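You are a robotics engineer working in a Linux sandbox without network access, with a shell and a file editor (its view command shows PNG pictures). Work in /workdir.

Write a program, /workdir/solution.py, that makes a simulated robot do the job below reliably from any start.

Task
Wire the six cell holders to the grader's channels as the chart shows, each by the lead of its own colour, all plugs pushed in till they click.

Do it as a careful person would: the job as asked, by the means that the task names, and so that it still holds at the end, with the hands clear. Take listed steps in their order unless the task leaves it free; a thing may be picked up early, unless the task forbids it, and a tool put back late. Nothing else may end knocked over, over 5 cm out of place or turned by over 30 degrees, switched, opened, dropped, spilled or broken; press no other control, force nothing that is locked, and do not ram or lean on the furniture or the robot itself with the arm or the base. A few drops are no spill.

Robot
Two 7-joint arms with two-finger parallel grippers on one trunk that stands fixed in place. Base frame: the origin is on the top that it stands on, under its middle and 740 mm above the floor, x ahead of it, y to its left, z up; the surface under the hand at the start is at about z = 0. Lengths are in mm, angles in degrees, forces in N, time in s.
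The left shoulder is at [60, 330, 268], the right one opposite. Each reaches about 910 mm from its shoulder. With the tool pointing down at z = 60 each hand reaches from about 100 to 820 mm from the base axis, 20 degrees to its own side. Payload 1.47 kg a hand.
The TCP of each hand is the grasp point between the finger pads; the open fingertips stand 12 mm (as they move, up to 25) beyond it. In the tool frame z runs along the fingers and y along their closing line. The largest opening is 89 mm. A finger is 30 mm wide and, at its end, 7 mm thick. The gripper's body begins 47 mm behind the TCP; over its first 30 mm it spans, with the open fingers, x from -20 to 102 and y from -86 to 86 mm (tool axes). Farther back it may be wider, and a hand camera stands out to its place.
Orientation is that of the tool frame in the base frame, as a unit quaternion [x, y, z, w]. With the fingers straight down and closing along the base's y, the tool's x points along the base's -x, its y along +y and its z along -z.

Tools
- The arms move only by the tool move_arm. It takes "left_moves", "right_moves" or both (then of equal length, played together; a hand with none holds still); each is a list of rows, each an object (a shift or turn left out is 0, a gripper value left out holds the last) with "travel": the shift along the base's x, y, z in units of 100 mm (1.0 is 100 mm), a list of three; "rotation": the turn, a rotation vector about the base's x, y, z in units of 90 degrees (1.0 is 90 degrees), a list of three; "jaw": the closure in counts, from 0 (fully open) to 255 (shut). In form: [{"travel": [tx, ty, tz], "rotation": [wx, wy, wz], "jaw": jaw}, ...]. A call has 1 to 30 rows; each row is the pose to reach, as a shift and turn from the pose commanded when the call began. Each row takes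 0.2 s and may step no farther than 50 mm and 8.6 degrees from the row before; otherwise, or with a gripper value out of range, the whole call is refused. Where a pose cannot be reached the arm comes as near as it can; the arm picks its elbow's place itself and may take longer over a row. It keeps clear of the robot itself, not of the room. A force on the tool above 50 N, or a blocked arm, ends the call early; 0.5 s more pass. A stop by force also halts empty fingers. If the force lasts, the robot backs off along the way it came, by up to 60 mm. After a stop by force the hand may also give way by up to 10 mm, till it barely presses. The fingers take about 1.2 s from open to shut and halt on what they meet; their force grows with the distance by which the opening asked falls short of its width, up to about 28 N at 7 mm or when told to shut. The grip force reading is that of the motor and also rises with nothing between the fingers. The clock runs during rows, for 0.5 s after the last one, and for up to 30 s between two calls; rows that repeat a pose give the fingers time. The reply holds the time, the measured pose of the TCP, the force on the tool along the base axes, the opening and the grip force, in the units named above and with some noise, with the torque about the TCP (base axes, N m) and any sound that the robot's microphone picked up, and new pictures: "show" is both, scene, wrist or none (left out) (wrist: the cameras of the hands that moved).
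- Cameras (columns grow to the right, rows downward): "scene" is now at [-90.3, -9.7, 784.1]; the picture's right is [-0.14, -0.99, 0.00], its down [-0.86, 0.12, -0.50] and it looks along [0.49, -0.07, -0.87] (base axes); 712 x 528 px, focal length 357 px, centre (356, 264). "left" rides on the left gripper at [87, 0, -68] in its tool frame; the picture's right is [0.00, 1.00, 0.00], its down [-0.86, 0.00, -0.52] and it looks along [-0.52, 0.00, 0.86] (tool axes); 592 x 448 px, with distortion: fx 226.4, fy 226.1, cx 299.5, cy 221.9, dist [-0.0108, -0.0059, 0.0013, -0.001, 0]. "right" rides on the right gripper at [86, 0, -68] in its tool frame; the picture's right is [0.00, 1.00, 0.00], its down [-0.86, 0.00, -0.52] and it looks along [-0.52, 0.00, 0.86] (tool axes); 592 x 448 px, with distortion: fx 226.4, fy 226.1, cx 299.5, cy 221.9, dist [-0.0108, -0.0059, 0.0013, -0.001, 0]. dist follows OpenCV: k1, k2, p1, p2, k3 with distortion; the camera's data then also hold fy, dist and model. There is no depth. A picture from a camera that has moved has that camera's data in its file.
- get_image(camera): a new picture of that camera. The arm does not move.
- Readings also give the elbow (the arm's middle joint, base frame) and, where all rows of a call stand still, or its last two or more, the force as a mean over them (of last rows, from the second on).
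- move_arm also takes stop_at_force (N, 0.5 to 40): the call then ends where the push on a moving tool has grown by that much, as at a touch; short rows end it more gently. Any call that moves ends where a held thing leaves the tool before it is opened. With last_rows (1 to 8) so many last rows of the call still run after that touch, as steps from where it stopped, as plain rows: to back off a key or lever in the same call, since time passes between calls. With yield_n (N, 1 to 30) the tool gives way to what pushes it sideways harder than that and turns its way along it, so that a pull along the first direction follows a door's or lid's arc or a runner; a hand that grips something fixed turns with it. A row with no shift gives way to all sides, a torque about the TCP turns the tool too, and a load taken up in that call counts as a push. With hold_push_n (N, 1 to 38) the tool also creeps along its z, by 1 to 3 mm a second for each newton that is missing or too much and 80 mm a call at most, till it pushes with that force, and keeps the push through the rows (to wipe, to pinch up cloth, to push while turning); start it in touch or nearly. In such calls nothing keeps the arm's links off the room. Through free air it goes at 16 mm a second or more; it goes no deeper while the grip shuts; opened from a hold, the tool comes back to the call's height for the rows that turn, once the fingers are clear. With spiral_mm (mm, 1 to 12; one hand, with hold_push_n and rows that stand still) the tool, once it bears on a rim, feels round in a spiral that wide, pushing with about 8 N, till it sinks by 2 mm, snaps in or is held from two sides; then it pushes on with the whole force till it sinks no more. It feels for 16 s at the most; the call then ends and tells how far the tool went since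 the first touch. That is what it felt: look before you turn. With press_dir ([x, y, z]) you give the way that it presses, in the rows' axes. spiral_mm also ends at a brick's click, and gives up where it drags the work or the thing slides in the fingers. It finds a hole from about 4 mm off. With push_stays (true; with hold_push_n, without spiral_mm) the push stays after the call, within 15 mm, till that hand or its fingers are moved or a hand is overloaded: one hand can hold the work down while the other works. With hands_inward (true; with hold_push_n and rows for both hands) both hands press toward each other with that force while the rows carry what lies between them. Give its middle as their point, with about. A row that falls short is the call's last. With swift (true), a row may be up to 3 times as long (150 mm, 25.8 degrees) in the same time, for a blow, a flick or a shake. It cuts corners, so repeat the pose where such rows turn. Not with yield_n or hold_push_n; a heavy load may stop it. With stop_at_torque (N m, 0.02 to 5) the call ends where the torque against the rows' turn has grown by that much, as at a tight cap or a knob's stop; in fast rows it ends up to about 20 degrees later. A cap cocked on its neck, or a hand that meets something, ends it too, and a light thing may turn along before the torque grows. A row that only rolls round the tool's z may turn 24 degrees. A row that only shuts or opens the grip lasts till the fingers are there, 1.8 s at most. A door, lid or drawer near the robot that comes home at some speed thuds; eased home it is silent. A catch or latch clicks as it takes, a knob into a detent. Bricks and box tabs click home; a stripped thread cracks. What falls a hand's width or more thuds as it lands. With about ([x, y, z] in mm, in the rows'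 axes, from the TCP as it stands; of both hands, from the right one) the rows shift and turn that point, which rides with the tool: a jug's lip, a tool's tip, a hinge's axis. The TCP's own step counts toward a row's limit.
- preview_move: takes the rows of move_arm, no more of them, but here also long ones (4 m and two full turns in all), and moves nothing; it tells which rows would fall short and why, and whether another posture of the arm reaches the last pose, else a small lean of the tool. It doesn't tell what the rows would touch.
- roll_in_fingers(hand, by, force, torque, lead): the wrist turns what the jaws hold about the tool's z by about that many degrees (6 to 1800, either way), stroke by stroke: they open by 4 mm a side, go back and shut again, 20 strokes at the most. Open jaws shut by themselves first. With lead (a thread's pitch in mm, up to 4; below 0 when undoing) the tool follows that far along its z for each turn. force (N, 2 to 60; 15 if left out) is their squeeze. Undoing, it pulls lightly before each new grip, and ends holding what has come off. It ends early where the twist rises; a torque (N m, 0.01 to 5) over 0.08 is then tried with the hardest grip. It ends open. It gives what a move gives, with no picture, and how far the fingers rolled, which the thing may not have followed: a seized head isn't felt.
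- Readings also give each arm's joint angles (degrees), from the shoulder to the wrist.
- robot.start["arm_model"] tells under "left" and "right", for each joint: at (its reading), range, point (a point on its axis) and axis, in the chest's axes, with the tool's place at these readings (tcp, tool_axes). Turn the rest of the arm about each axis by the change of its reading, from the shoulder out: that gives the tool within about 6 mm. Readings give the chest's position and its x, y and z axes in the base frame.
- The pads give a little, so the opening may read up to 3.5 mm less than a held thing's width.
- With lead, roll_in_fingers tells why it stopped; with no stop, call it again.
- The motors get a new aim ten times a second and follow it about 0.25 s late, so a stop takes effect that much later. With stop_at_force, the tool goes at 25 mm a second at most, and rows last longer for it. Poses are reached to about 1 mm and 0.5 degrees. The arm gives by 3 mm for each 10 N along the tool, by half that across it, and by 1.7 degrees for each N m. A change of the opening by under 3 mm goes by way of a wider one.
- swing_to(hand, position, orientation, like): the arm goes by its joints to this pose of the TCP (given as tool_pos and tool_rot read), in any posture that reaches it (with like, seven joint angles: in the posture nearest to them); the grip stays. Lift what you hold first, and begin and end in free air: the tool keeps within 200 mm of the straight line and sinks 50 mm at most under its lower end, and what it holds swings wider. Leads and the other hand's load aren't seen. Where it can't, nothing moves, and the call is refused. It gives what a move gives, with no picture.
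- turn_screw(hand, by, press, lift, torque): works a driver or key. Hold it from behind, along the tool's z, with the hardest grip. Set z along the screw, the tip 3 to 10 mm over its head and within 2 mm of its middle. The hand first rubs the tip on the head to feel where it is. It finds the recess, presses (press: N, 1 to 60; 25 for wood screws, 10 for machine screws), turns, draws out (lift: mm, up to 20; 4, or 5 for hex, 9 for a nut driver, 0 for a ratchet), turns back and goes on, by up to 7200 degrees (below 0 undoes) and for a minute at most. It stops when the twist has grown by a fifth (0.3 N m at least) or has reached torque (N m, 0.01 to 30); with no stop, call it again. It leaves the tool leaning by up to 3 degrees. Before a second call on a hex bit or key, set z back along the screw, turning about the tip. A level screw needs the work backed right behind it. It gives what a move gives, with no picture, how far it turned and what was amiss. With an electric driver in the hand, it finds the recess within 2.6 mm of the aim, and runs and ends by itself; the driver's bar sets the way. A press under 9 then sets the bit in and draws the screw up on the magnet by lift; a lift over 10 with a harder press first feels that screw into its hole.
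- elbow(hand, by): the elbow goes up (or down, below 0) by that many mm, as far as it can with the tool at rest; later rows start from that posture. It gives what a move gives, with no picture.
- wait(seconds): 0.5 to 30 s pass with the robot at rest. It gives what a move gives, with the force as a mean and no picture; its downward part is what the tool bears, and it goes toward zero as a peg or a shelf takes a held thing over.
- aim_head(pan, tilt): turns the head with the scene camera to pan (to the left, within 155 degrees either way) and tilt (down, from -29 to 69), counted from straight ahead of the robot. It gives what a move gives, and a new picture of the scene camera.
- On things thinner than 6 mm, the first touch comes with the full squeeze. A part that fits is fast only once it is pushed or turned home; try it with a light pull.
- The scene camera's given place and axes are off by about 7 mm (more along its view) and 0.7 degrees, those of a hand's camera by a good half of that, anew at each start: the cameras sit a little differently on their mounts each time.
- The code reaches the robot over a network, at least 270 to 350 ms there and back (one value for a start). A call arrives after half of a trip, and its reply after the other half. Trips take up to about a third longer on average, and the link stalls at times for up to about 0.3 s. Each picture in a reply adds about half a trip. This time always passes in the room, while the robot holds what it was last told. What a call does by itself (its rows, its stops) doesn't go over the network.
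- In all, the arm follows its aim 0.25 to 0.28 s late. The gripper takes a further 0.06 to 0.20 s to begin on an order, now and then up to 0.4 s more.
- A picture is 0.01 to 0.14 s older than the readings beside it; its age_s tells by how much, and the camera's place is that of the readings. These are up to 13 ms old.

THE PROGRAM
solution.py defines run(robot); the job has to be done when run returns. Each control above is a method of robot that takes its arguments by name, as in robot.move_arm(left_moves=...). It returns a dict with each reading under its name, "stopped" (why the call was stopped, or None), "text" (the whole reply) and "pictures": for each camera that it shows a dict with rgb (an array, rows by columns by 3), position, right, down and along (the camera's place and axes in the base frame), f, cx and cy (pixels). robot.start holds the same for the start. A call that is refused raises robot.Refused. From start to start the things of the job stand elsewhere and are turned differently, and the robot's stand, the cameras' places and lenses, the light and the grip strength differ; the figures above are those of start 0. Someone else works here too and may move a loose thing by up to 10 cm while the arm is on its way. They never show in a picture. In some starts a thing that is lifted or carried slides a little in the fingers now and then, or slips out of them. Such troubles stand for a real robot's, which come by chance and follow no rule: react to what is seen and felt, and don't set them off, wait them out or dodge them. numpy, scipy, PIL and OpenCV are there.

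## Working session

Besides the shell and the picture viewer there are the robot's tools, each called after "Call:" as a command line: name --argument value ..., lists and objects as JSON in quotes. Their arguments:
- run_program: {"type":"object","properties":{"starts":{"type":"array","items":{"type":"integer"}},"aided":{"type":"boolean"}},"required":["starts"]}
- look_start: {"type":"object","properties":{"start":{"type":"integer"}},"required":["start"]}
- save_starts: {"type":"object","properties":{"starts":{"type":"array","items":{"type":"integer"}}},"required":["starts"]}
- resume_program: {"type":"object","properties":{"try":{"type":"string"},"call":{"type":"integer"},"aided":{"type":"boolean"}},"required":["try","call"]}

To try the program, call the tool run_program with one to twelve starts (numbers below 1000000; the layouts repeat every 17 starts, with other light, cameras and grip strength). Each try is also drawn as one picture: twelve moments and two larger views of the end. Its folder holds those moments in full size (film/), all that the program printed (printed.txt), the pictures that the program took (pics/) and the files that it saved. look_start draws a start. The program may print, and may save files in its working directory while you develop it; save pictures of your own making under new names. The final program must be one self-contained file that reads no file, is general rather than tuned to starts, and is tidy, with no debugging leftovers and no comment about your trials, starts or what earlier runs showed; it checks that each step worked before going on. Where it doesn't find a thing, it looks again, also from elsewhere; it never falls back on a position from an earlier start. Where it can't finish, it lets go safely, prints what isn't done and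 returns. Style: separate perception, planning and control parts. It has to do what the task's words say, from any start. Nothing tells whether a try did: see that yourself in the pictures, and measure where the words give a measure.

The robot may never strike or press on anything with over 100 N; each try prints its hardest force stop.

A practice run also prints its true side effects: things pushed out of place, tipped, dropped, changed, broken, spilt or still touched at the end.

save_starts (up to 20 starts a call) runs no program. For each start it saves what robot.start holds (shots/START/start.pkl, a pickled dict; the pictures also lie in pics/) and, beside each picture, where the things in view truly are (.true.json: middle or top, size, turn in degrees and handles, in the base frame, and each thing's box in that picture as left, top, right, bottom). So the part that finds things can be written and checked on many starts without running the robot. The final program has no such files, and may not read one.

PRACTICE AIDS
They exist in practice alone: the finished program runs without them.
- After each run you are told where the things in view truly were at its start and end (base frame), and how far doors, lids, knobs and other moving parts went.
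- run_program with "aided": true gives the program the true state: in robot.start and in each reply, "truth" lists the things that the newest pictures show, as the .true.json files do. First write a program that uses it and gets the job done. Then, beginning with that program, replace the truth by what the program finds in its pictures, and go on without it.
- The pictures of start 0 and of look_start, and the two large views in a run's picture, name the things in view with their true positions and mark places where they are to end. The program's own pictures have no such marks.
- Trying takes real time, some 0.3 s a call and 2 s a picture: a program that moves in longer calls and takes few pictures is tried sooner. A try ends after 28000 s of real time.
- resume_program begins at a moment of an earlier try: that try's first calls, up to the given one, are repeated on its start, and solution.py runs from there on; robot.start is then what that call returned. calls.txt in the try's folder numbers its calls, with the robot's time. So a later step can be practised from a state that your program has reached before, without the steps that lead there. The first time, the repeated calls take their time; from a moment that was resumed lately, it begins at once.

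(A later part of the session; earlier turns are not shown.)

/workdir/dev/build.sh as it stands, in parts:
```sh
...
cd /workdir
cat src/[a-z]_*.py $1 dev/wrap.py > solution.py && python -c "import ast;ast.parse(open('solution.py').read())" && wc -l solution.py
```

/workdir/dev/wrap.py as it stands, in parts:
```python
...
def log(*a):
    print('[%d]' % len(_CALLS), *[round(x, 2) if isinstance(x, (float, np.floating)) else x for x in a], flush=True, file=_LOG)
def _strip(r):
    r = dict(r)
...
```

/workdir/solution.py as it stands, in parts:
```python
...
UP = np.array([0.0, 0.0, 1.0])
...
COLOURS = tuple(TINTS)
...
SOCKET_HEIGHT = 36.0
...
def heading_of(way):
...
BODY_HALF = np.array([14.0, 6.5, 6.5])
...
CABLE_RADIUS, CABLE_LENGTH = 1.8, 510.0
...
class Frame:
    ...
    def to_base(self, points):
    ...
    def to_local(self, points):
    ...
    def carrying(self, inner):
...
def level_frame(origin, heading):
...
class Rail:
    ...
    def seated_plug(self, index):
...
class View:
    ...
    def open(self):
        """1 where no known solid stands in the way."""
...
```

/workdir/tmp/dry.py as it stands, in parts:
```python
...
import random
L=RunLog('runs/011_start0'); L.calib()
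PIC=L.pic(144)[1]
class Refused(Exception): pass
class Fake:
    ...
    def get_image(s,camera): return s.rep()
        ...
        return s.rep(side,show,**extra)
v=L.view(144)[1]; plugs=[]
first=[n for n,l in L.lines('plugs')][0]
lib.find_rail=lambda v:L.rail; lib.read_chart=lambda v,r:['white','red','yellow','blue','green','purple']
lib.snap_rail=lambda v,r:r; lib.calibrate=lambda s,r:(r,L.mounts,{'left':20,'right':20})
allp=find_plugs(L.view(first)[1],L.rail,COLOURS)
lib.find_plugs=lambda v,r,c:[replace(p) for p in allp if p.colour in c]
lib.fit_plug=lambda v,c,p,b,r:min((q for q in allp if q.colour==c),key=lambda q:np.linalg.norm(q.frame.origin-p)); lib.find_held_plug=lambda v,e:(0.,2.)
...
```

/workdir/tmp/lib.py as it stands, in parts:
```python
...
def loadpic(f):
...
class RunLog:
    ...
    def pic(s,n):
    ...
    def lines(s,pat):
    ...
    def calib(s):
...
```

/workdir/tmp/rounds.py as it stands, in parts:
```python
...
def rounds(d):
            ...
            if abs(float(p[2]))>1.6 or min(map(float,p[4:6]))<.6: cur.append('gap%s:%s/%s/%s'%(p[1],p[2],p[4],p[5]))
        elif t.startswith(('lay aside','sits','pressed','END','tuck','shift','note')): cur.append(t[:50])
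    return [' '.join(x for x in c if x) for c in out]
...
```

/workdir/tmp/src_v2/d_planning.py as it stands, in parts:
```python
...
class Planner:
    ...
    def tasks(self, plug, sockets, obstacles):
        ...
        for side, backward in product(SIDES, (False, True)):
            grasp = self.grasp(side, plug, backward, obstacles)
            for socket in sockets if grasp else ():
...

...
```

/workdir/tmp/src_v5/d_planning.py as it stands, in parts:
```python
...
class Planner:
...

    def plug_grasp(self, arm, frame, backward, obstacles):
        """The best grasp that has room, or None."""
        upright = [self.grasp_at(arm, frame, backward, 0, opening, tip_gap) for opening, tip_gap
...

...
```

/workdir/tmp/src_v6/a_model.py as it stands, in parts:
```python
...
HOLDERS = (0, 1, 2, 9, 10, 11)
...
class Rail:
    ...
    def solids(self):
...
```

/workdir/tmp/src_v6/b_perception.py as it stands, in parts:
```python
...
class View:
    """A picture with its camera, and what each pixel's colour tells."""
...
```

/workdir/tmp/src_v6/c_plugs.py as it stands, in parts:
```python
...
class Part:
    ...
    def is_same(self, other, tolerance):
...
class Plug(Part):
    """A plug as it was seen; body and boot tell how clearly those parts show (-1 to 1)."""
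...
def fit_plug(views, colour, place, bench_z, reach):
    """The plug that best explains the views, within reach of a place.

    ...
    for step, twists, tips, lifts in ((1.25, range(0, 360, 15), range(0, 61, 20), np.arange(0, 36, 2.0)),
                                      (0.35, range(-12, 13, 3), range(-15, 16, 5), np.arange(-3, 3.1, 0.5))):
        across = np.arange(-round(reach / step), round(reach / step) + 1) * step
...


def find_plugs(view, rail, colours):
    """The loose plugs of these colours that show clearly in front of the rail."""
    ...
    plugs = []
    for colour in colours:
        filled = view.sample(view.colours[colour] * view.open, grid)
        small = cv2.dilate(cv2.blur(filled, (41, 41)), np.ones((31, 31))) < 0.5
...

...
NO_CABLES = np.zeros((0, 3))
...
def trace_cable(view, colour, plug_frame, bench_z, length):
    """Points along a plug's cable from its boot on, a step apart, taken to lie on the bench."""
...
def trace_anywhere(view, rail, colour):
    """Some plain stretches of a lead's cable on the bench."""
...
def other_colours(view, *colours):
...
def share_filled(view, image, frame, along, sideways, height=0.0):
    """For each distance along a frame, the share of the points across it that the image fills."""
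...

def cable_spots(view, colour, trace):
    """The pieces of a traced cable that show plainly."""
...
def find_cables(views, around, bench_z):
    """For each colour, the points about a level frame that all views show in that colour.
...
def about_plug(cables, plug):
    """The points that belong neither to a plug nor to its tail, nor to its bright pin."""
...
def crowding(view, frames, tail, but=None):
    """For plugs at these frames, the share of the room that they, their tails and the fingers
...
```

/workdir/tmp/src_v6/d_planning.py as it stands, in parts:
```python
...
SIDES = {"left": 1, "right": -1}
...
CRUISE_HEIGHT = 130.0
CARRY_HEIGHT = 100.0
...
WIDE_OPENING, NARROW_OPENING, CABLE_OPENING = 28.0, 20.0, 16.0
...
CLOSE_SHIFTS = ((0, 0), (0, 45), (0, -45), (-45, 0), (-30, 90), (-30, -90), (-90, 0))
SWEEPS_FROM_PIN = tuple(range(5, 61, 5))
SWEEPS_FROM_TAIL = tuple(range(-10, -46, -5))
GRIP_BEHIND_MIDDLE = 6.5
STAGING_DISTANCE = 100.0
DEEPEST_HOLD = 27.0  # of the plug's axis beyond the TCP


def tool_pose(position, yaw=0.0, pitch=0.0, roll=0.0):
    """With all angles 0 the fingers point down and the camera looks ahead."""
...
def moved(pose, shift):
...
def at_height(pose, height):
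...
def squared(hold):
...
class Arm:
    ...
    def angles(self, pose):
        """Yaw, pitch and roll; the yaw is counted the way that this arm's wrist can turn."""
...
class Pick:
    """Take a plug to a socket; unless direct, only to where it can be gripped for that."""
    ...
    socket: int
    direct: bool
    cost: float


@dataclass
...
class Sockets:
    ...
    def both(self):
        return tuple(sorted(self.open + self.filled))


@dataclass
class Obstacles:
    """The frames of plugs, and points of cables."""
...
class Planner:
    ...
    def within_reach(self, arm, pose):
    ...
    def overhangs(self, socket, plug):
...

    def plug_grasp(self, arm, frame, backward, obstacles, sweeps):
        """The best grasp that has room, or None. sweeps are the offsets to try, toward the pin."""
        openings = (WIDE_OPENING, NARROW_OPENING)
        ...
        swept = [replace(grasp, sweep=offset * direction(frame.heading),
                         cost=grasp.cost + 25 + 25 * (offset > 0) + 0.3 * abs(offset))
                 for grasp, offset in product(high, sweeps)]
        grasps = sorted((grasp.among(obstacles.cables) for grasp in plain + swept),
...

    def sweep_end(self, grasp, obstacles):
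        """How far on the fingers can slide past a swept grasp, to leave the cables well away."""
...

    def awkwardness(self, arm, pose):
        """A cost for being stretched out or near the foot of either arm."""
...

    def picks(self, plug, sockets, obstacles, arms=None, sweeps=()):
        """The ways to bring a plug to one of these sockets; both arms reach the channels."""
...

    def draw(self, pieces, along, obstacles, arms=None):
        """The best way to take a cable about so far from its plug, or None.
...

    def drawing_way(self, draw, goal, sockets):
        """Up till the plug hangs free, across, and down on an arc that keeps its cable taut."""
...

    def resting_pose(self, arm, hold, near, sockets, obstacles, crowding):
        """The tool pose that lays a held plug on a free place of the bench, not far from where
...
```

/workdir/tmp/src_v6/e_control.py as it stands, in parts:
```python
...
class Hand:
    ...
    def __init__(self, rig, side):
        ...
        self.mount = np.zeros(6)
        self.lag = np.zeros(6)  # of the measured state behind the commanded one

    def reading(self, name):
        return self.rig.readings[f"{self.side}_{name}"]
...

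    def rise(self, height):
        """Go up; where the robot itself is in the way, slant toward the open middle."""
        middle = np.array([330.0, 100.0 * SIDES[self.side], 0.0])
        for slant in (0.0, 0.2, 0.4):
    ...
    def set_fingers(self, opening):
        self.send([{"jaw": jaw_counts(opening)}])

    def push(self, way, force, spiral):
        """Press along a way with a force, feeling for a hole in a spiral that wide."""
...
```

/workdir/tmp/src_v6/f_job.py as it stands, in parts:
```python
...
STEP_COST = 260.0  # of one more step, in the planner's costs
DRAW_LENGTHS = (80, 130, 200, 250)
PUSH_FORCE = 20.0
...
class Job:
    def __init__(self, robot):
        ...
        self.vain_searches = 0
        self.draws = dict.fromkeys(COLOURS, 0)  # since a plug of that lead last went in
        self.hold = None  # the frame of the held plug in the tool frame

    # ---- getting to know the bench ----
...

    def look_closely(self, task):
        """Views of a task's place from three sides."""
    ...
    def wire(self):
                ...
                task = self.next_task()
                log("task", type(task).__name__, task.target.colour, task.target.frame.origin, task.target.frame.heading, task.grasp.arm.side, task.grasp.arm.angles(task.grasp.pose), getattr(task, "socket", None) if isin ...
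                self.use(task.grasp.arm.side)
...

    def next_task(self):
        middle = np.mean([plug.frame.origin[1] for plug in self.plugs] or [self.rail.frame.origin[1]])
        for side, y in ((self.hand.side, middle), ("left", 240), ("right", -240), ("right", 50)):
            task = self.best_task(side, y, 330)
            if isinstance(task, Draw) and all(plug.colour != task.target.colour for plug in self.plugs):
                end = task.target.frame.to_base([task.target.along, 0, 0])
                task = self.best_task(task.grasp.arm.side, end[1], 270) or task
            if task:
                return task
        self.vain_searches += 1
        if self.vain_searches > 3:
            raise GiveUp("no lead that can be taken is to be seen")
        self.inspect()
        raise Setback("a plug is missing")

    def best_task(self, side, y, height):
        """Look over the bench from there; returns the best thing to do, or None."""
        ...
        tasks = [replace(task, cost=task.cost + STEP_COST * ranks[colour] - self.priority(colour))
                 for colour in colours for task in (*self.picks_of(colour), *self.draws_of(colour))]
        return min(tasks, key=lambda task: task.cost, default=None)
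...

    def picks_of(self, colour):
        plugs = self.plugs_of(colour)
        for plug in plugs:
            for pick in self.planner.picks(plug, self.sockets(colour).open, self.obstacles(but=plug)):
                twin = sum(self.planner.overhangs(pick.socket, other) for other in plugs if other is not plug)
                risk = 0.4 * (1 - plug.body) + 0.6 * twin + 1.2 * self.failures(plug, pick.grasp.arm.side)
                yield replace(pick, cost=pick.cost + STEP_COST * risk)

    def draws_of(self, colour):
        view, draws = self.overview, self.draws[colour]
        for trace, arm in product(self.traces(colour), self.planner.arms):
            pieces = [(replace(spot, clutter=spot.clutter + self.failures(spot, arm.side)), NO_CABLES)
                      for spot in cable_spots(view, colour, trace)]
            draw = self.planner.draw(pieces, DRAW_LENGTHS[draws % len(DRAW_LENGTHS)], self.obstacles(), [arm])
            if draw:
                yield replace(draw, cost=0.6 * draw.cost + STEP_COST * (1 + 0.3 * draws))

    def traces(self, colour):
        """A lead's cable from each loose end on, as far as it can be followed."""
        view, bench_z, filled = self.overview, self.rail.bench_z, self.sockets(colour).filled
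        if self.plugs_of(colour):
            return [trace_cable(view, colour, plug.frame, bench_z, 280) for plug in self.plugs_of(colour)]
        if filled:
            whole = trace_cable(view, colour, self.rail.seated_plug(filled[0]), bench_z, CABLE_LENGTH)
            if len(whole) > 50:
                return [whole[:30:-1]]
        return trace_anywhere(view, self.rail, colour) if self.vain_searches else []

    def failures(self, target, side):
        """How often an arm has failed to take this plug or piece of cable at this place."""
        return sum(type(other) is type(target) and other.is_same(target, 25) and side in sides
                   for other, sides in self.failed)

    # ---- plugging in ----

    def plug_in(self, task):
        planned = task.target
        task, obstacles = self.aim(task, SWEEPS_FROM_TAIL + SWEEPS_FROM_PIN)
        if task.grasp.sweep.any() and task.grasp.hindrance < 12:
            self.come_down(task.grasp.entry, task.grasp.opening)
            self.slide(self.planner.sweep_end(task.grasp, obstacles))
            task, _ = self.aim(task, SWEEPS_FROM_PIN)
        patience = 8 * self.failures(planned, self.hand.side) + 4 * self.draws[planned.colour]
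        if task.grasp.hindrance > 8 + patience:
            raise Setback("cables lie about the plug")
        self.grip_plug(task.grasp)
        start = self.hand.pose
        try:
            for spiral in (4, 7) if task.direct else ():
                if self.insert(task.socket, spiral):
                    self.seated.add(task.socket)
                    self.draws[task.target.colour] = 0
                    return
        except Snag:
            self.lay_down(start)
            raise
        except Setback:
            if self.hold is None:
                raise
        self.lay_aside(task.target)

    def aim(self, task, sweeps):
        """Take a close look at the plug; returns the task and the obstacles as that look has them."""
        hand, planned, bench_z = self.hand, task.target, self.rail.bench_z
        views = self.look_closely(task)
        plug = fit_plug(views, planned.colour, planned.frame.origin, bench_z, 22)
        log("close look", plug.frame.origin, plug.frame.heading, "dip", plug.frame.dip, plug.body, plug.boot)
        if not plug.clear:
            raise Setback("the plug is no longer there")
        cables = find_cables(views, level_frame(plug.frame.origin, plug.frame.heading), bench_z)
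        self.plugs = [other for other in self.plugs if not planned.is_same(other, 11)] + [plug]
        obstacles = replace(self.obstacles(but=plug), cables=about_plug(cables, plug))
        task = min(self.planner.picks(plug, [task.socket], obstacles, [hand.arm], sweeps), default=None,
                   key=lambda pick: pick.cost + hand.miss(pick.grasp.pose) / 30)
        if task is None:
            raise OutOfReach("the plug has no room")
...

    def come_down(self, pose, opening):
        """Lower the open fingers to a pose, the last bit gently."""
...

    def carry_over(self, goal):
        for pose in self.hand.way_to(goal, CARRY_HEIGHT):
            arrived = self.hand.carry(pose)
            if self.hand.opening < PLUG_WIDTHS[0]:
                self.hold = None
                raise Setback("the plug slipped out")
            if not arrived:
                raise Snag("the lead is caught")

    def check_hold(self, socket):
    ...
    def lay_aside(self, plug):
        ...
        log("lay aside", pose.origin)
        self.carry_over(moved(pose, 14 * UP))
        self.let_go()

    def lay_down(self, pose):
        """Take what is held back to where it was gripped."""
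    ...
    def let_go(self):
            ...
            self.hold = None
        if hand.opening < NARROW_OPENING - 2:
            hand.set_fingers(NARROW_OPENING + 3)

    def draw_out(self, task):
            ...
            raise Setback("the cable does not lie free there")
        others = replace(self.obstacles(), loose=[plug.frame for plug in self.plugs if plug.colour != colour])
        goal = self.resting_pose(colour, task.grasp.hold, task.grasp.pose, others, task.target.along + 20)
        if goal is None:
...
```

```bash
cd /workdir; python - <<'E'
import re
def sub(f,a,b,n=1):
    s=open(f).read(); assert s.count(a)>=1,(f,a); 
    if n==1: assert s.count(a)==1,(f,a,s.count(a))
    open(f,'w').write(s.replace(a,b))
def cut(f,a,b,new=''):
    s=open(f).read(); i=s.index(a); j=s.index(b,i); open(f,'w').write(s[:i]+new+s[j:])
C,P,E_,J='src/c_plugs.py','src/d_planning.py','src/e_control.py','src/f_job.py'

# perception
sub(C,'range(-12, 13, 3), range(-15, 16, 5),','range(-12, 13, 3), (-15, -10, 0, 10, 15),')
sub(C,'''def cable_spots(view, colour, trace):''','''def crossings(view, plug):
    """About how many other cables lie where fingers would come down astride a plug."""
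    others = other_colours(view, plug.colour)
    return share_filled(view, others, plug.frame, range(-22, 12), range(-18, 19), -3.0).sum() / 3.5


def cable_spots(view, colour, trace):''')

# planning
sub(P,'''SWEEPS_FROM_PIN = tuple(range(5, 61, 5))
SWEEPS_FROM_TAIL = tuple(range(-10, -46, -5))
''','''SWEEPS = range(5, 61, 5)
''')
sub(P,'''DEEPEST_HOLD = 27.0  # of the plug's axis beyond the TCP
''','''DEEPEST_HOLD = 27.0  # of the plug's axis beyond the TCP
HANGING_TAIL = np.array([-50.0, 0.0, 0.0])  # where the cable of a lifted plug hangs, in its frame
OPEN_BENCH = 170.0  # so far from the sockets, cables can be lifted clear of the seated plugs
''')
cut(P,'    def sweep_end(self','    def awkwardness(')
sub(P,'''    def plug_grasp(self, arm, frame, backward, obstacles, sweeps):
        """The best grasp that has room, or None. sweeps are the offsets to try, toward the pin."""''','''    def plug_grasp(self, arm, frame, backward, obstacles):
        """The best grasp that has room, or None."""''')
sub(P,'''                         cost=grasp.cost + 25 + 25 * (offset > 0) + 0.3 * abs(offset))
                 for grasp, offset in product(high, sweeps)]''','''                         cost=grasp.cost + 50 + 0.3 * offset)
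                 for grasp, offset in product(high, SWEEPS) if len(obstacles.cables)]''')
sub(P,'obstacles, arms=None, sweeps=()):','obstacles, arms=None):')
sub(P,'backward, obstacles, sweeps)','backward, obstacles)')
sub(P,'''    direct: bool
    cost: float
''','''    direct: bool
    cost: float
    haul: bool = False  # on the way, pull the whole lead out and lay its other plug in the open
''')
cut(P,'    def drawing_way(self','    def resting_pose(','''    def in_the_open(self, arm, pose):
        """A pose, shifted away from the rail toward the open bench as far as the arm gets."""
        lacking = max(OPEN_BENCH + self.rail.frame.to_local(pose.origin)[0], 0)
        poses = [moved(pose, -shift * self.rail.frame.axes[:, 0]) for shift in np.linspace(lacking, 0, 8)]
        return next((pose for pose in poses if self.within_reach(arm, pose)), poses[-1])

    def drawing_way(self, draw, goal, sockets):
        """Out, up till the plug hangs free, across, and down on an arc that keeps its cable taut."""
        along, hold = draw.target.along, draw.grasp.hold
        ahead = goal.to_base(hold.origin * [1, 1, 0]) - goal.origin
        height = goal.origin[2] + along + 50
        out = self.in_the_open(draw.grasp.arm, at_height(draw.grasp.pose, CARRY_HEIGHT))
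        arc = [moved(goal, ahead * (1 - np.sin(angle)) + (0.85 * along * np.cos(angle) + 10) * UP)
               for angle in np.radians([0, 30, 60, 90])]
        way = [at_height(draw.grasp.pose, CARRY_HEIGHT - 20), out, at_height(out, height),
               at_height(arc[0], height), *arc]
        return [self.leashed(pose, sockets, along) for pose in way]

    def hauling_way(self, arm, start, hold, socket, last_socket, obstacles, crowding):
        """Lift a lead by one plug till it hangs free, set the other one down where it can go
        straight to the last socket, and lay the cable from there on; None if there is no place."""
        end = self.staging_pose(socket, hold)
        tail = end.carrying(squared(hold)).to_base(HANGING_TAIL)
        places = self.rail.frame.to_base([[-distance, y, BODY_HALF[2] - SOCKET_HEIGHT] for distance, y
                                          in product(range(130, 271, 20), range(-420, 421, 20))])
        frames = [level_frame(place, heading_of(place - tail)) for place in places]
        costs = 6000 * crowding(frames) + np.abs(np.linalg.norm((places - tail)[:, :2], axis=1) - 250)
        costs += 0.5 * np.linalg.norm(places - self.rail.socket(last_socket).origin, axis=1)
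        out = self.in_the_open(arm, at_height(start, CARRY_HEIGHT + 20))
        for index in np.argsort(costs)[:150]:
            landing = at_height(moved(end, places[index] - tail), self.rail.bench_z + CABLE_LENGTH)
            top = moved(landing, 70 * UP)
            if (self.within_reach(arm, top) and abs(arm.angles(top)[0] - arm.angles(end)[0]) < 90
                    and self.goes_straight(frames[index], [last_socket], obstacles)):
                laid = at_height(end, landing.origin[2] - np.linalg.norm((places[index] - tail)[:2]))
                return [at_height(start, CARRY_HEIGHT), out, top], [landing, laid, end]
        return None

''')

# control
sub(E_,'''        self.lag = np.zeros(6)  # of the measured state behind the commanded one
''','''        self.lag = np.zeros(6)  # of the measured state behind the commanded one
        self.gripping = False
''')
sub(E_,'''        self.send([{"jaw": jaw_counts(opening)}])
''','''        self.send([{"jaw": jaw_counts(opening)}])
        self.gripping = opening == 0
''')
sub(E_,'''    def rise(self, height):
        """Go up; where the robot itself is in the way, slant toward the open middle."""
''','''    def lift_off(self):
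        """Leave the bench gently; if a cable comes along, give way and open wider to shed it."""
        for _ in range(3):
            if self.pose.origin[2] > CARRY_HEIGHT - 20:
                return
            start = self.pose
            if self.move(at_height(start, CRUISE_HEIGHT), stride=25, stop_at_force=LIGHT_PULL)["stopped"]:
                log("shed", self.pose.origin, self.reading("force"))
                self.set_fingers(self.opening + 8)
                self.move(at_height(start, (start.origin[2] + self.pose.origin[2]) / 2), stride=15)

    def rise(self, height):
        """Go up; where the robot itself is in the way, slant toward the open middle."""
        self.lift_off()
''')

# job
sub(J,'''        if hand.opening < NARROW_OPENING - 2:
            hand.set_fingers(NARROW_OPENING + 3)''','''        if hand.gripping:
            hand.set_fingers(max(hand.opening + 8, NARROW_OPENING + 3))''')
sub(J,'DRAW_LENGTHS = (80, 130, 200, 250)','DRAW_LENGTHS = (80, 130, 190, 250)\nLONGEST_DRAW = 200  # that the rest of a lead allows once its other end is seated')
sub(J,'''        self.draws = dict.fromkeys(COLOURS, 0)  # since a plug of that lead last went in
''','''        self.draws = dict.fromkeys(COLOURS, 0)  # since a plug of that lead last went in
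        self.hauls = dict.fromkeys(COLOURS, 0)
''')
cut(J,'    def next_task(self):','    def best_task(','''    def next_task(self):
        middle = np.mean([plug.frame.origin[1] for plug in self.plugs] or [self.rail.frame.origin[1]])
        for side, y in ((self.hand.side, middle), ("left", 240), ("right", -240), ("right", 50)):
            task = self.best_task(side, y, 330)
            if task and not self.plugs_of(task.target.colour):
                task = self.best_task(task.grasp.arm.side, task.target.frame.origin[1], 270) or task
            if task:
                return task
        self.vain_searches += 1
        if self.vain_searches > 3:
            raise GiveUp("no lead that can be taken is to be seen")
        self.inspect()
        raise Setback("a plug is missing")

''')
sub(J,'''                 for colour in colours for task in (*self.picks_of(colour), *self.draws_of(colour))]''',
'''                 for colour in colours
                 for task in (*self.picks_of(colour), *self.draws_of(colour), *self.restarts_of(colour))]''')
cut(J,'    def picks_of(self','    def failures(','''    def picks_of(self, colour):
        sockets = self.sockets(colour)
        for plug in self.plugs_of(colour):
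            for pick in self.planner.picks(plug, sockets.open, self.obstacles(but=plug)):
                haul = not sockets.filled and not self.leaves_twin_handy(pick)
                risk = 0.4 * (1 - plug.body) + 0.3 * min(crossings(self.overview, plug), 2) + 0.5 * haul
                risk += 1.2 * self.failures(plug, pick.grasp.arm.side)
                yield replace(pick, cost=pick.cost + STEP_COST * risk, haul=haul)

    def leaves_twin_handy(self, pick):
        """Whether the lead's other plug is likely to be taken at once after this one."""
        last = self.sockets(pick.target.colour).other_than(pick.socket)
        for twin in self.plugs_of(pick.target.colour):
            if twin is not pick.target:
                loose = self.obstacles(but=twin).loose
                obstacles = Obstacles([*self.obstacles().seated, self.rail.seated_plug(pick.socket)],
                                      [frame for frame in loose if frame is not pick.target.frame])
                return (twin.body > 0.75 and crossings(self.overview, twin) < 0.7
                        and self.planner.overhangs(pick.socket, twin) < 0.5
                        and not any(self.failures(twin, side) for side in SIDES)
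                        and any(self.planner.picks(twin, [last], obstacles)))
        return False

    def draws_of(self, colour):
        view, draws = self.overview, self.draws[colour]
        longest = LONGEST_DRAW if self.sockets(colour).filled else CABLE_LENGTH
        for trace, arm in product(self.traces(colour), self.planner.arms):
            pieces = [(replace(spot, clutter=spot.clutter + self.failures(spot, arm.side)), NO_CABLES)
                      for spot in cable_spots(view, colour, trace) if spot.along < longest]
            draw = self.planner.draw(pieces, DRAW_LENGTHS[draws % len(DRAW_LENGTHS)], self.obstacles(), [arm])
            if draw:
                yield replace(draw, cost=0.6 * draw.cost + STEP_COST * (1 + 0.6 * draws))

    def traces(self, colour):
        """A lead's cable from each loose end on, as far as it can be followed."""
        view, plugs = self.overview, self.plugs_of(colour)
        traces = [trace_cable(view, colour, plug.frame, self.rail.bench_z, 280) for plug in plugs]
        hard = self.vain_searches or any(self.failures(plug, side) > 1 for plug, side in product(plugs, SIDES))
        return traces + (trace_anywhere(view, self.rail, colour) if hard and not self.sockets(colour).filled else [])

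    def restarts_of(self, colour):
        """Taking a lead's seated plug out again, to pull the rest free by that."""
        for socket in self.sockets(colour).filled:
            plug, grasp = Plug(colour, self.rail.seated_plug(socket)), self.planner.pressing_grasp(socket)
            risk = 2.2 + 0.7 * self.hauls[colour] + self.failures(plug, grasp.arm.side)
            yield Pick(plug, grasp, socket, True, STEP_COST * risk, haul=True)

''')
cut(J,'    def plug_in(self','    def come_down(','''    def plug_in(self, task):
        if task.socket in self.seated:
            self.unplug(task.socket)
        else:
            task = self.aim(task)
            self.grip_plug(task.grasp)
        start = self.hand.pose
        try:
            if task.haul and task.direct:
                self.haul(task)
            for spiral in (4, 7) if task.direct else ():
                if self.insert(task.socket, spiral):
                    self.seated.add(task.socket)
                    self.draws[task.target.colour] = 0
                    return
        except Snag:
            self.lay_down(start)
            raise
        except Setback:
            if self.hold is None:
                raise
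        self.lay_aside(task.target)

    def aim(self, task):
        """Take a close look at the plug; returns the task as that look has it."""
        hand, planned, bench_z = self.hand, task.target, self.rail.bench_z
        views = self.look_closely(task)
        plug = fit_plug(views, planned.colour, planned.frame.origin, bench_z, 22)
        log("close look", plug.frame.origin, plug.frame.heading, "dip", plug.frame.dip, plug.body, plug.boot)
        if not plug.clear:
            raise Setback("the plug is no longer there")
        cables = find_cables(views, level_frame(plug.frame.origin, plug.frame.heading), bench_z)
        self.plugs = [other for other in self.plugs if not planned.is_same(other, 11)] + [plug]
        obstacles = replace(self.obstacles(but=plug), cables=about_plug(cables, plug))
        pick = min(self.planner.picks(plug, [task.socket], obstacles, [hand.arm]), default=None,
                   key=lambda pick: pick.cost + hand.miss(pick.grasp.pose) / 30)
        if pick is None:
            raise OutOfReach("the plug has no room")
        log("grasp", hand.arm.angles(pick.grasp.pose), "opening", pick.grasp.opening, "z", pick.grasp.pose.origin[2], "sweep", pick.grasp.sweep @ plug.frame.axes[:, 0], "hindrance", pick.grasp.hindrance, "direct", pick.direct)
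        patience = 8 * self.failures(planned, hand.side) + 4 * self.draws[planned.colour]
        if pick.grasp.hindrance > 8 + patience:
            raise Setback("cables lie about the plug")
        return replace(pick, haul=task.haul)

''')
sub(J,'''    def carry_over(self, goal):
        for pose in self.hand.way_to(goal, CARRY_HEIGHT):
            arrived = self.hand.carry(pose)
            if self.hand.opening < PLUG_WIDTHS[0]:
                self.hold = None
                raise Setback("the plug slipped out")
            if not arrived:
                raise Snag("the lead is caught")
''','''    def unplug(self, socket):
        hand, grasp = self.hand, self.planner.pressing_grasp(socket)
        self.come_down(grasp.pose, grasp.opening)
        hand.set_fingers(0)
        log("gripped", hand.opening)
        if hand.opening < PLUG_WIDTHS[0]:
            self.seated.discard(socket)
        if not PLUG_WIDTHS[0] < hand.opening < PLUG_WIDTHS[1]:
            raise Setback("the fingers did not close on the plug alone")
        out = moved(hand.pose, -25 * self.rail.frame.axes[:, 0])
        hand.move(out, stride=3, stop_at_force=PUSH_FORCE)
        log("note unplugged", hand.miss(out), self.rig.sounds)
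        if not self.rig.heard("pop") and hand.miss(out) > 5:
            self.doubted.add(socket)
            raise Setback("the plug does not come out")
        self.seated.discard(socket)
        self.hold = grasp.hold

    def carry_through(self, poses):
        for pose in poses:
            arrived = self.hand.carry(pose)
            if self.hand.opening < PLUG_WIDTHS[0]:
                self.hold = None
                raise Setback("the plug slipped out")
            if not arrived:
                raise Snag("the lead is caught")

    def carry_over(self, goal):
        self.carry_through(self.hand.way_to(goal, CARRY_HEIGHT))

    def haul(self, task):
        """Pull a whole lead out by the held plug, and lay it on top of the others."""
        hand, colour = self.hand, task.target.colour
        self.hauls[colour] += 1
        way = self.planner.hauling_way(hand.arm, hand.pose, self.hold, task.socket,
                                       self.sockets(colour).other_than(task.socket), self.others(colour),
                                       lambda frames: crowding(self.overview, frames, 80, but=colour))
        log("haul", way and way[0][-1].carrying(squared(self.hold)).to_base(HANGING_TAIL))
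        if way:
            up, down = way
            try:
                self.carry_through(up)
            except Snag:
                log("note snag at", hand.pose.origin)
                down = down[-1:]
            dev_look(self)
            hand.move(*down, stride=14, stop_at_force=SAFE_PULL)
''')
sub(J,'''    def look_closely(self, task):''','''    def others(self, colour):
        """The seated plugs, and the loose ones of other leads."""
        return replace(self.obstacles(), loose=[plug.frame for plug in self.plugs if plug.colour != colour])

    def look_closely(self, task):''')
sub(J,'''        others = replace(self.obstacles(), loose=[plug.frame for plug in self.plugs if plug.colour != colour])
        goal = self.resting_pose(colour, task.grasp.hold, task.grasp.pose, others, task.target.along + 20)''','''        goal = self.resting_pose(colour, task.grasp.hold, task.grasp.pose, self.others(colour),
                                 task.target.along + 20)''')
sub(J,'''        self.carry_over(moved(pose, 14 * UP))
        self.let_go()

    def lay_down''','''        ahead = pose.carrying(squared(self.hold)).axes[:, 0]
        self.carry_over(moved(pose, 45 * UP - 45 * ahead))
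        self.carry_through([moved(pose, 14 * UP)])
        self.let_go()

    def lay_down''')
sub(P,'''        return tuple(sorted(self.open + self.filled))
''','''        return tuple(sorted(self.open + self.filled))

    def other_than(self, socket):
        return sum(self.both) - socket
''')
sub(J,'getattr(task, "direct", None), "cost", task.cost)','getattr(task, "direct", None), "cost", task.cost, "HAUL" * getattr(task, "haul", False))')
sub('dev/wrap.py','def _strip(r):','''def dev_look(job):
    job.rig.robot.get_image(camera='scene')
def _strip(r):''')
sub('tmp/rounds.py',"'END','tuck','shift','note'","'END','tuck','shift','note','haul','shed'")
E
cat > dev/x.py <<'E'
DEV_ROUNDS = 5
Job.leaves_twin_handy = lambda self, pick: False
_bt = Job.best_task
def _best(self, *a):
    t = _bt(self, *a)
    if len(self.seated) == 3 and not getattr(self, 'once', 0):
        self.once = 1
        return next(r for c in COLOURS if self.sockets(c).open for r in self.restarts_of(c))
    return t
Job.best_task = _best
E
dev/build.sh dev/x.py; python -m pyflakes solution.py 2>/dev/null | head
```

```text
2102 solution.py
```

```bash
cd /workdir; python - <<'E'
s=open('tmp/dry.py').read()
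s=s.replace("L=RunLog('runs/011_start0'); L.calib()\nPIC=L.pic(144)[1]","import t41\nL,RAIL,_=t41.setup('021_start0'); RAIL.holder_colours=dict(zip(HOLDERS,['red','white','blue','yellow','green','purple'])); L.rail=RAIL; L.mounts={'left':np.zeros(6),'right':np.zeros(6)}\nPIC=loadpic('shots/0/pics/000_right')")
s=s.replace("v=L.view(144)[1]; plugs=[]\nfirst=[n for n,l in L.lines('plugs')][0]\n","")
s=s.replace("allp=find_plugs(L.view(first)[1],L.rail,COLOURS)","allp=find_plugs(View(PIC,None,RAIL.solids()),L.rail,COLOURS); print(len(allp))\nlib.dev_look=lambda j:print('haul')")
s=s.replace("lib.find_plugs=lambda v,r,c:[replace(p) for p in allp if p.colour in c]","lib.find_plugs=lambda v,r,c:[replace(p) for p in allp if p.colour in c and random.random()<.7]")
open('tmp/dry.py','w').write(s)
E
time python tmp/dry.py 2 2>&1 | tail -40
```

```text
12
haul
drew
drew
All six leads are plugged in as the chart shows.
499 calls
haul
haul
haul
All six leads are plugged in as the chart shows.
305 calls
real	1m6.197s
user	1m4.050s
sys	0m2.280s
```

Call:
run_program --starts '[4,14,2,0,7,12]' --aided true

```text
start 4: the program ran to its end; ended at 444 s after 129 calls; force stops 0; side effects: none; picture: runs/022_start4/film.png
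truly, at the start (base frame, mm): red lead middle [323.0, -13.0, 3.0]; red plug middle [260.0, -149.0, 7.0], turned 66.0 degrees; red plug middle [299.0, -155.0, 7.0], turned 89.0 degrees; white lead middle [267.0, -410.0, 8.0]; white plug middle [244.0, -255.0, 7.0], turned -6.0 degrees; white plug middle [288.0, -270.0, 7.0], turned -79.0 degrees; blue lead middle [174.0, 17.0, 3.0]; blue plug middle [121.0, -123.0, 7.0], turned 72.0 degrees; blue plug middle [159.0, -133.0, 7.0], turned 162.0 degrees; yellow lead middle [311.0, -402.0, 12.0]; yellow plug middle [328.0, -257.0, 7.0], turned 173.0 degrees; yellow plug middle [367.0, -263.0, 7.0], turned 167.0 degrees; green lead middle [181.0, 63.0, 5.0]; green plug middle [259.0, -60.0, 7.0], turned -51.0 degrees; green plug middle [293.0, -39.0, 7.0], turned 130.0 degrees; purple lead middle [251.0, -331.0, 5.0]
truly, at the end (base frame, mm): red lead middle [323.0, -13.0, 3.0]; red plug middle [260.0, -149.0, 7.0], turned 80.0 degrees; red plug middle [299.0, -155.0, 7.0], turned 89.0 degrees; white lead middle [261.0, 37.0, 41.0]; white plug middle [380.0, 94.0, 37.0], turned -6.0 degrees; white plug middle [380.0, -48.0, 36.0], turned -122.0 degrees; blue lead middle [174.0, 17.0, 3.0]; blue plug middle [121.0, -123.0, 7.0], turned 57.0 degrees; blue plug middle [159.0, -133.0, 7.0], turned -15.0 degrees; yellow lead middle [218.0, -289.0, 8.0]; yellow plug middle [341.0, -244.0, 8.0], turned 43.0 degrees; yellow plug middle [368.0, -259.0, 7.0], turned -174.0 degrees; green lead middle [229.0, -138.0, 43.0]; green plug middle [380.0, -220.0, 37.0], turned -5.0 degrees; green plug middle [248.0, 42.0, 58.0], turned 140.0 degrees; purple lead middle [295.0, -287.0, 14.0]
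Not done: the red plug of its holder, the blue plug of its holder, the red plug of channel 2, the yellow plug of channel 3, the blue plug of channel 4, the purple plug of channel 6, the yellow plug of its holder, the green plug of its holder, the purple plug of its holder (too many attempts were needed).
real 842 cpu 50 calls 129 clock 443.5

start 14: the program ran to its end; ended at 490 s after 151 calls; force stops 0; side effects: none; picture: runs/022_start14/film.png
truly, at the start (base frame, mm): red lead middle [346.0, 171.0, 3.0]; red plug middle [315.0, 31.0, 7.0], turned 80.0 degrees; red plug middle [354.0, 19.0, 7.0], turned 72.0 degrees; white lead middle [296.0, -237.0, 3.0]; white plug middle [220.0, -108.0, 7.0], turned 136.0 degrees; white plug middle [257.0, -92.0, 7.0], turned 78.0 degrees; blue lead middle [89.0, 45.0, 3.0]; blue plug middle [137.0, -97.0, 7.0], turned 117.0 degrees; blue plug middle [173.0, -80.0, 7.0], turned 84.0 degrees; yellow lead middle [345.0, -338.0, 4.0]; yellow plug middle [311.0, -197.0, 7.0], turned -65.0 degrees; yellow plug middle [349.0, -186.0, 7.0], turned 81.0 degrees; green lead middle [360.0, 50.0, 3.0]; green plug middle [329.0, -96.0, 7.0], turned 99.0 degrees; green plug middle [369.0, -99.0, 7.0], turned 56.0 degrees; purple lead middle [193.0, -342.0, 3.0]
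truly, at the end (base frame, mm): red lead middle [250.0, 70.0, 14.0]; red plug middle [381.0, -40.0, 36.0], turned 18.0 degrees; red plug middle [380.0, 212.0, 36.0], turned -39.0 degrees; white lead middle [295.0, -222.0, 3.0]; white plug middle [241.0, -77.0, 7.0], turned 102.0 degrees; white plug middle [257.0, -85.0, 7.0], turned 136.0 degrees; blue lead middle [89.0, 45.0, 3.0]; blue plug middle [137.0, -97.0, 7.0], turned 69.0 degrees; blue plug middle [176.0, -78.0, 7.0], turned 40.0 degrees; yellow lead middle [345.0, -338.0, 3.0]; yellow plug middle [311.0, -197.0, 7.0], turned 76.0 degrees; yellow plug middle [349.0, -186.0, 7.0], turned 81.0 degrees; green lead middle [243.0, -179.0, 11.0]; green plug middle [380.0, -170.0, 37.0], turned -11.0 degrees; green plug middle [218.0, -249.0, 7.0], turned -36.0 degrees; purple lead middle [193.0, -342.0, 3.0]
Not done: the white plug of its holder, the blue plug of its holder, the white plug of channel 1, the yellow plug of channel 3, the blue plug of channel 4, the purple plug of channel 6, the yellow plug of its holder, the green plug of its holder, the purple plug of its holder (too many attempts were needed).
real 985 cpu 42 calls 151 clock 489.5

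start 2: the program ran to its end; ended at 522 s after 144 calls; force stops 0; side effects: none; picture: runs/022_start2/film.png
truly, at the start (base frame, mm): red lead middle [396.0, 172.0, 3.0]; red plug middle [373.0, 31.0, 7.0], turned -72.0 degrees; red plug middle [411.0, 21.0, 7.0], turned 96.0 degrees; white lead middle [382.0, -203.0, 3.0]; white plug middle [301.0, -83.0, 7.0], turned 123.0 degrees; white plug middle [333.0, -60.0, 7.0], turned 127.0 degrees; blue lead middle [310.0, 130.0, 3.0]; blue plug middle [213.0, 15.0, 7.0], turned 63.0 degrees; blue plug middle [247.0, -6.0, 7.0], turned -7.0 degrees; yellow lead middle [409.0, -296.0, 4.0]; yellow plug middle [363.0, -161.0, 7.0], turned 111.0 degrees; yellow plug middle [400.0, -145.0, 7.0], turned 128.0 degrees; green lead middle [289.0, 231.0, 3.0]; green plug middle [279.0, 83.0, 7.0], turned -78.0 degrees; green plug middle [324.0, 85.0, 7.0], turned -57.0 degrees; purple lead middle [301.0, -290.0, 3.0]
truly, at the end (base frame, mm): red lead middle [396.0, 172.0, 3.0]; red plug middle [373.0, 31.0, 7.0], turned -72.0 degrees; red plug middle [411.0, 21.0, 7.0], turned 96.0 degrees; white lead middle [382.0, -203.0, 3.0]; white plug middle [301.0, -82.0, 7.0], turned -159.0 degrees; white plug middle [333.0, -60.0, 7.0], turned 126.0 degrees; blue lead middle [309.0, 131.0, 3.0]; blue plug middle [213.0, 15.0, 7.0], turned 23.0 degrees; blue plug middle [247.0, -6.0, 7.0], turned 132.0 degrees; yellow lead middle [330.0, -72.0, 22.0]; yellow plug middle [431.0, -33.0, 37.0], turned 178.0 degrees; yellow plug middle [431.0, -235.0, 36.0], turned 31.0 degrees; green lead middle [289.0, 231.0, 3.0]; green plug middle [279.0, 83.0, 7.0], turned -83.0 degrees; green plug middle [324.0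, 85.0, 7.0], turned -83.0 degrees; purple lead middle [307.0, -264.0, 18.0]
Not done: the red plug of its holder, the white plug of its holder, the blue plug of its holder, the white plug of channel 1, the red plug of channel 2, the blue plug of channel 4, the green plug of channel 5, the green plug of its holder (too many attempts were needed).
real 960 cpu 42 calls 144 clock 522.0

start 0: the program ran to its end; ended at 508 s after 143 calls; force stops 0; side effects: none; picture: runs/022_start0/film.png
truly, at the start (base frame, mm): red lead middle [374.0, 93.0, 3.0]; red plug middle [319.0, -47.0, 7.0], turned 90.0 degrees; red plug middle [358.0, -56.0, 7.0], turned 74.0 degrees; white lead middle [295.0, -369.0, 3.0]; white plug middle [303.0, -219.0, 7.0], turned 101.0 degrees; white plug middle [342.0, -226.0, 7.0], turned 47.0 degrees; blue lead middle [249.0, 168.0, 3.0]; blue plug middle [171.0, 39.0, 7.0], turned 90.0 degrees; blue plug middle [208.0, 24.0, 7.0], turned 94.0 degrees; yellow lead middle [387.0, -288.0, 3.0]; yellow plug middle [376.0, -139.0, 7.0], turned 86.0 degrees; yellow plug middle [416.0, -141.0, 7.0], turned 41.0 degrees; green lead middle [235.0, 170.0, 4.0]; green plug middle [273.0, 28.0, 7.0], turned -65.0 degrees; green plug middle [311.0, 40.0, 7.0], turned 54.0 degrees; purple lead middle [261.0, -199.0, 3.0]
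truly, at the end (base frame, mm): red lead middle [351.0, 95.0, 24.0]; red plug middle [430.0, 10.0, 37.0], turned -9.0 degrees; red plug middle [431.0, 263.0, 37.0], turned 177.0 degrees; white lead middle [321.0, 168.0, 15.0]; white plug middle [431.0, 53.0, 36.0], turned 104.0 degrees; white plug middle [431.0, 194.0, 37.0], turned -168.0 degrees; blue lead middle [249.0, 168.0, 3.0]; blue plug middle [171.0, 39.0, 7.0], turned 152.0 degrees; blue plug middle [208.0, 24.0, 7.0], turned 82.0 degrees; yellow lead middle [387.0, -288.0, 3.0]; yellow plug middle [376.0, -139.0, 7.0], turned 88.0 degrees; yellow plug middle [416.0, -141.0, 7.0], turned 41.0 degrees; green lead middle [235.0, 170.0, 4.0]; green plug middle [273.0, 28.0, 7.0], turned -65.0 degrees; green plug middle [311.0, 40.0, 7.0], turned 103.0 degrees; purple lead middle [261.0, -200.0, 3.0]
Not done: the blue plug of its holder, the yellow plug of channel 3, the blue plug of channel 4, the green plug of channel 5, the purple plug of channel 6, the yellow plug of its holder, the green plug of its holder, the purple plug of its holder (too many attempts were needed).
real 920 cpu 44 calls 143 clock 507.9

start 7: the program ran to its end; ended at 553 s after 155 calls; force stops 0; side effects: none; picture: runs/022_start7/film.png
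truly, at the start (base frame, mm): red lead middle [279.0, 9.0, 3.0]; red plug middle [246.0, -134.0, 7.0], turned 79.0 degrees; red plug middle [286.0, -139.0, 7.0], turned 52.0 degrees; white lead middle [309.0, -394.0, 4.0]; white plug middle [239.0, -261.0, 7.0], turned 21.0 degrees; white plug middle [274.0, -250.0, 7.0], turned 2.0 degrees; blue lead middle [127.0, 30.0, 3.0]; blue plug middle [162.0, -116.0, 7.0], turned 113.0 degrees; blue plug middle [200.0, -102.0, 7.0], turned 79.0 degrees; yellow lead middle [329.0, -357.0, 4.0]; yellow plug middle [317.0, -214.0, 7.0], turned -72.0 degrees; yellow plug middle [358.0, -205.0, 7.0], turned 111.0 degrees; green lead middle [299.0, 109.0, 3.0]; green plug middle [299.0, -41.0, 7.0], turned 117.0 degrees; green plug middle [338.0, -36.0, 7.0], turned 68.0 degrees; purple lead middle [192.0, -354.0, 3.0]
truly, at the end (base frame, mm): red lead middle [273.0, 9.0, 3.0]; red plug middle [246.0, -134.0, 7.0], turned -162.0 degrees; red plug middle [285.0, -139.0, 7.0], turned 66.0 degrees; white lead middle [223.0, -124.0, 12.0]; white plug middle [175.0, 16.0, 7.0], turned -151.0 degrees; white plug middle [316.0, -121.0, 9.0], turned 50.0 degrees; blue lead middle [129.0, 27.0, 3.0]; blue plug middle [162.0, -116.0, 7.0], turned -165.0 degrees; blue plug middle [202.0, -107.0, 7.0], turned -170.0 degrees; yellow lead middle [267.0, -204.0, 25.0]; yellow plug middle [380.0, -133.0, 36.0], turned 136.0 degrees; yellow plug middle [380.0, -335.0, 36.0], turned -91.0 degrees; green lead middle [269.0, -301.0, 27.0]; green plug middle [380.0, -220.0, 35.0], turned 175.0 degrees; green plug middle [297.0, -219.0, 14.0], turned -175.0 degrees; purple lead middle [191.0, -354.0, 3.0]
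Not done: the red plug of its holder, the white plug of its holder, the blue plug of its holder, the white plug of channel 1, the red plug of channel 2, the blue plug of channel 4, the purple plug of channel 6, the green plug of its holder, the purple plug of its holder (too many attempts were needed).
real 1185 cpu 43 calls 155 clock 552.4

start 12: the program ran to its end; ended at 445 s after 124 calls; force stops 0; side effects: none; picture: runs/022_start12/film.png
truly, at the start (base frame, mm): red lead middle [308.0, 82.0, 3.0]; red plug middle [309.0, -68.0, 7.0], turned 119.0 degrees; red plug middle [348.0, -62.0, 7.0], turned 31.0 degrees; white lead middle [307.0, -331.0, 3.0]; white plug middle [281.0, -184.0, 7.0], turned 9.0 degrees; white plug middle [320.0, -182.0, 7.0], turned 9.0 degrees; blue lead middle [126.0, 142.0, 3.0]; blue plug middle [166.0, -2.0, 7.0], turned 115.0 degrees; blue plug middle [203.0, 14.0, 7.0], turned 81.0 degrees; yellow lead middle [350.0, -295.0, 3.0]; yellow plug middle [360.0, -148.0, 7.0], turned 159.0 degrees; yellow plug middle [398.0, -153.0, 7.0], turned 103.0 degrees; green lead middle [317.0, 167.0, 3.0]; green plug middle [284.0, 21.0, 7.0], turned -95.0 degrees; green plug middle [324.0, 17.0, 7.0], turned -97.0 degrees; purple lead middle [182.0, -248.0, 3.0]
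truly, at the end (base frame, mm): red lead middle [307.0, 82.0, 3.0]; red plug middle [309.0, -68.0, 7.0], turned 171.0 degrees; red plug middle [348.0, -62.0, 7.0], turned 25.0 degrees; white lead middle [253.0, 105.0, 20.0]; white plug middle [431.0, 52.0, 36.0], turned -78.0 degrees; white plug middle [225.0, 209.0, 7.0], turned -104.0 degrees; blue lead middle [125.0, 151.0, 3.0]; blue plug middle [222.0, 101.0, 9.0], turned 102.0 degrees; blue plug middle [203.0, 14.0, 7.0], turned 133.0 degrees; yellow lead middle [296.0, -6.0, 9.0]; yellow plug middle [375.0, -115.0, 7.0], turned 51.0 degrees; yellow plug middle [379.0, -141.0, 7.0], turned 139.0 degrees; green lead middle [317.0, 167.0, 3.0]; green plug middle [284.0, 21.0, 7.0], turned -91.0 degrees; green plug middle [324.0, 17.0, 7.0], turned -97.0 degrees; purple lead middle [182.0, -248.0, 3.0]
Not done: the red plug of its holder, the white plug of its holder, the blue plug of its holder, the red plug of channel 2, the yellow plug of channel 3, the blue plug of channel 4, the green plug of channel 5, the purple plug of channel 6, the yellow plug of its holder, the green plug of its holder, the purple plug of its holder (too many attempts were needed).
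real 795 cpu 50 calls 124 clock 444.7
```

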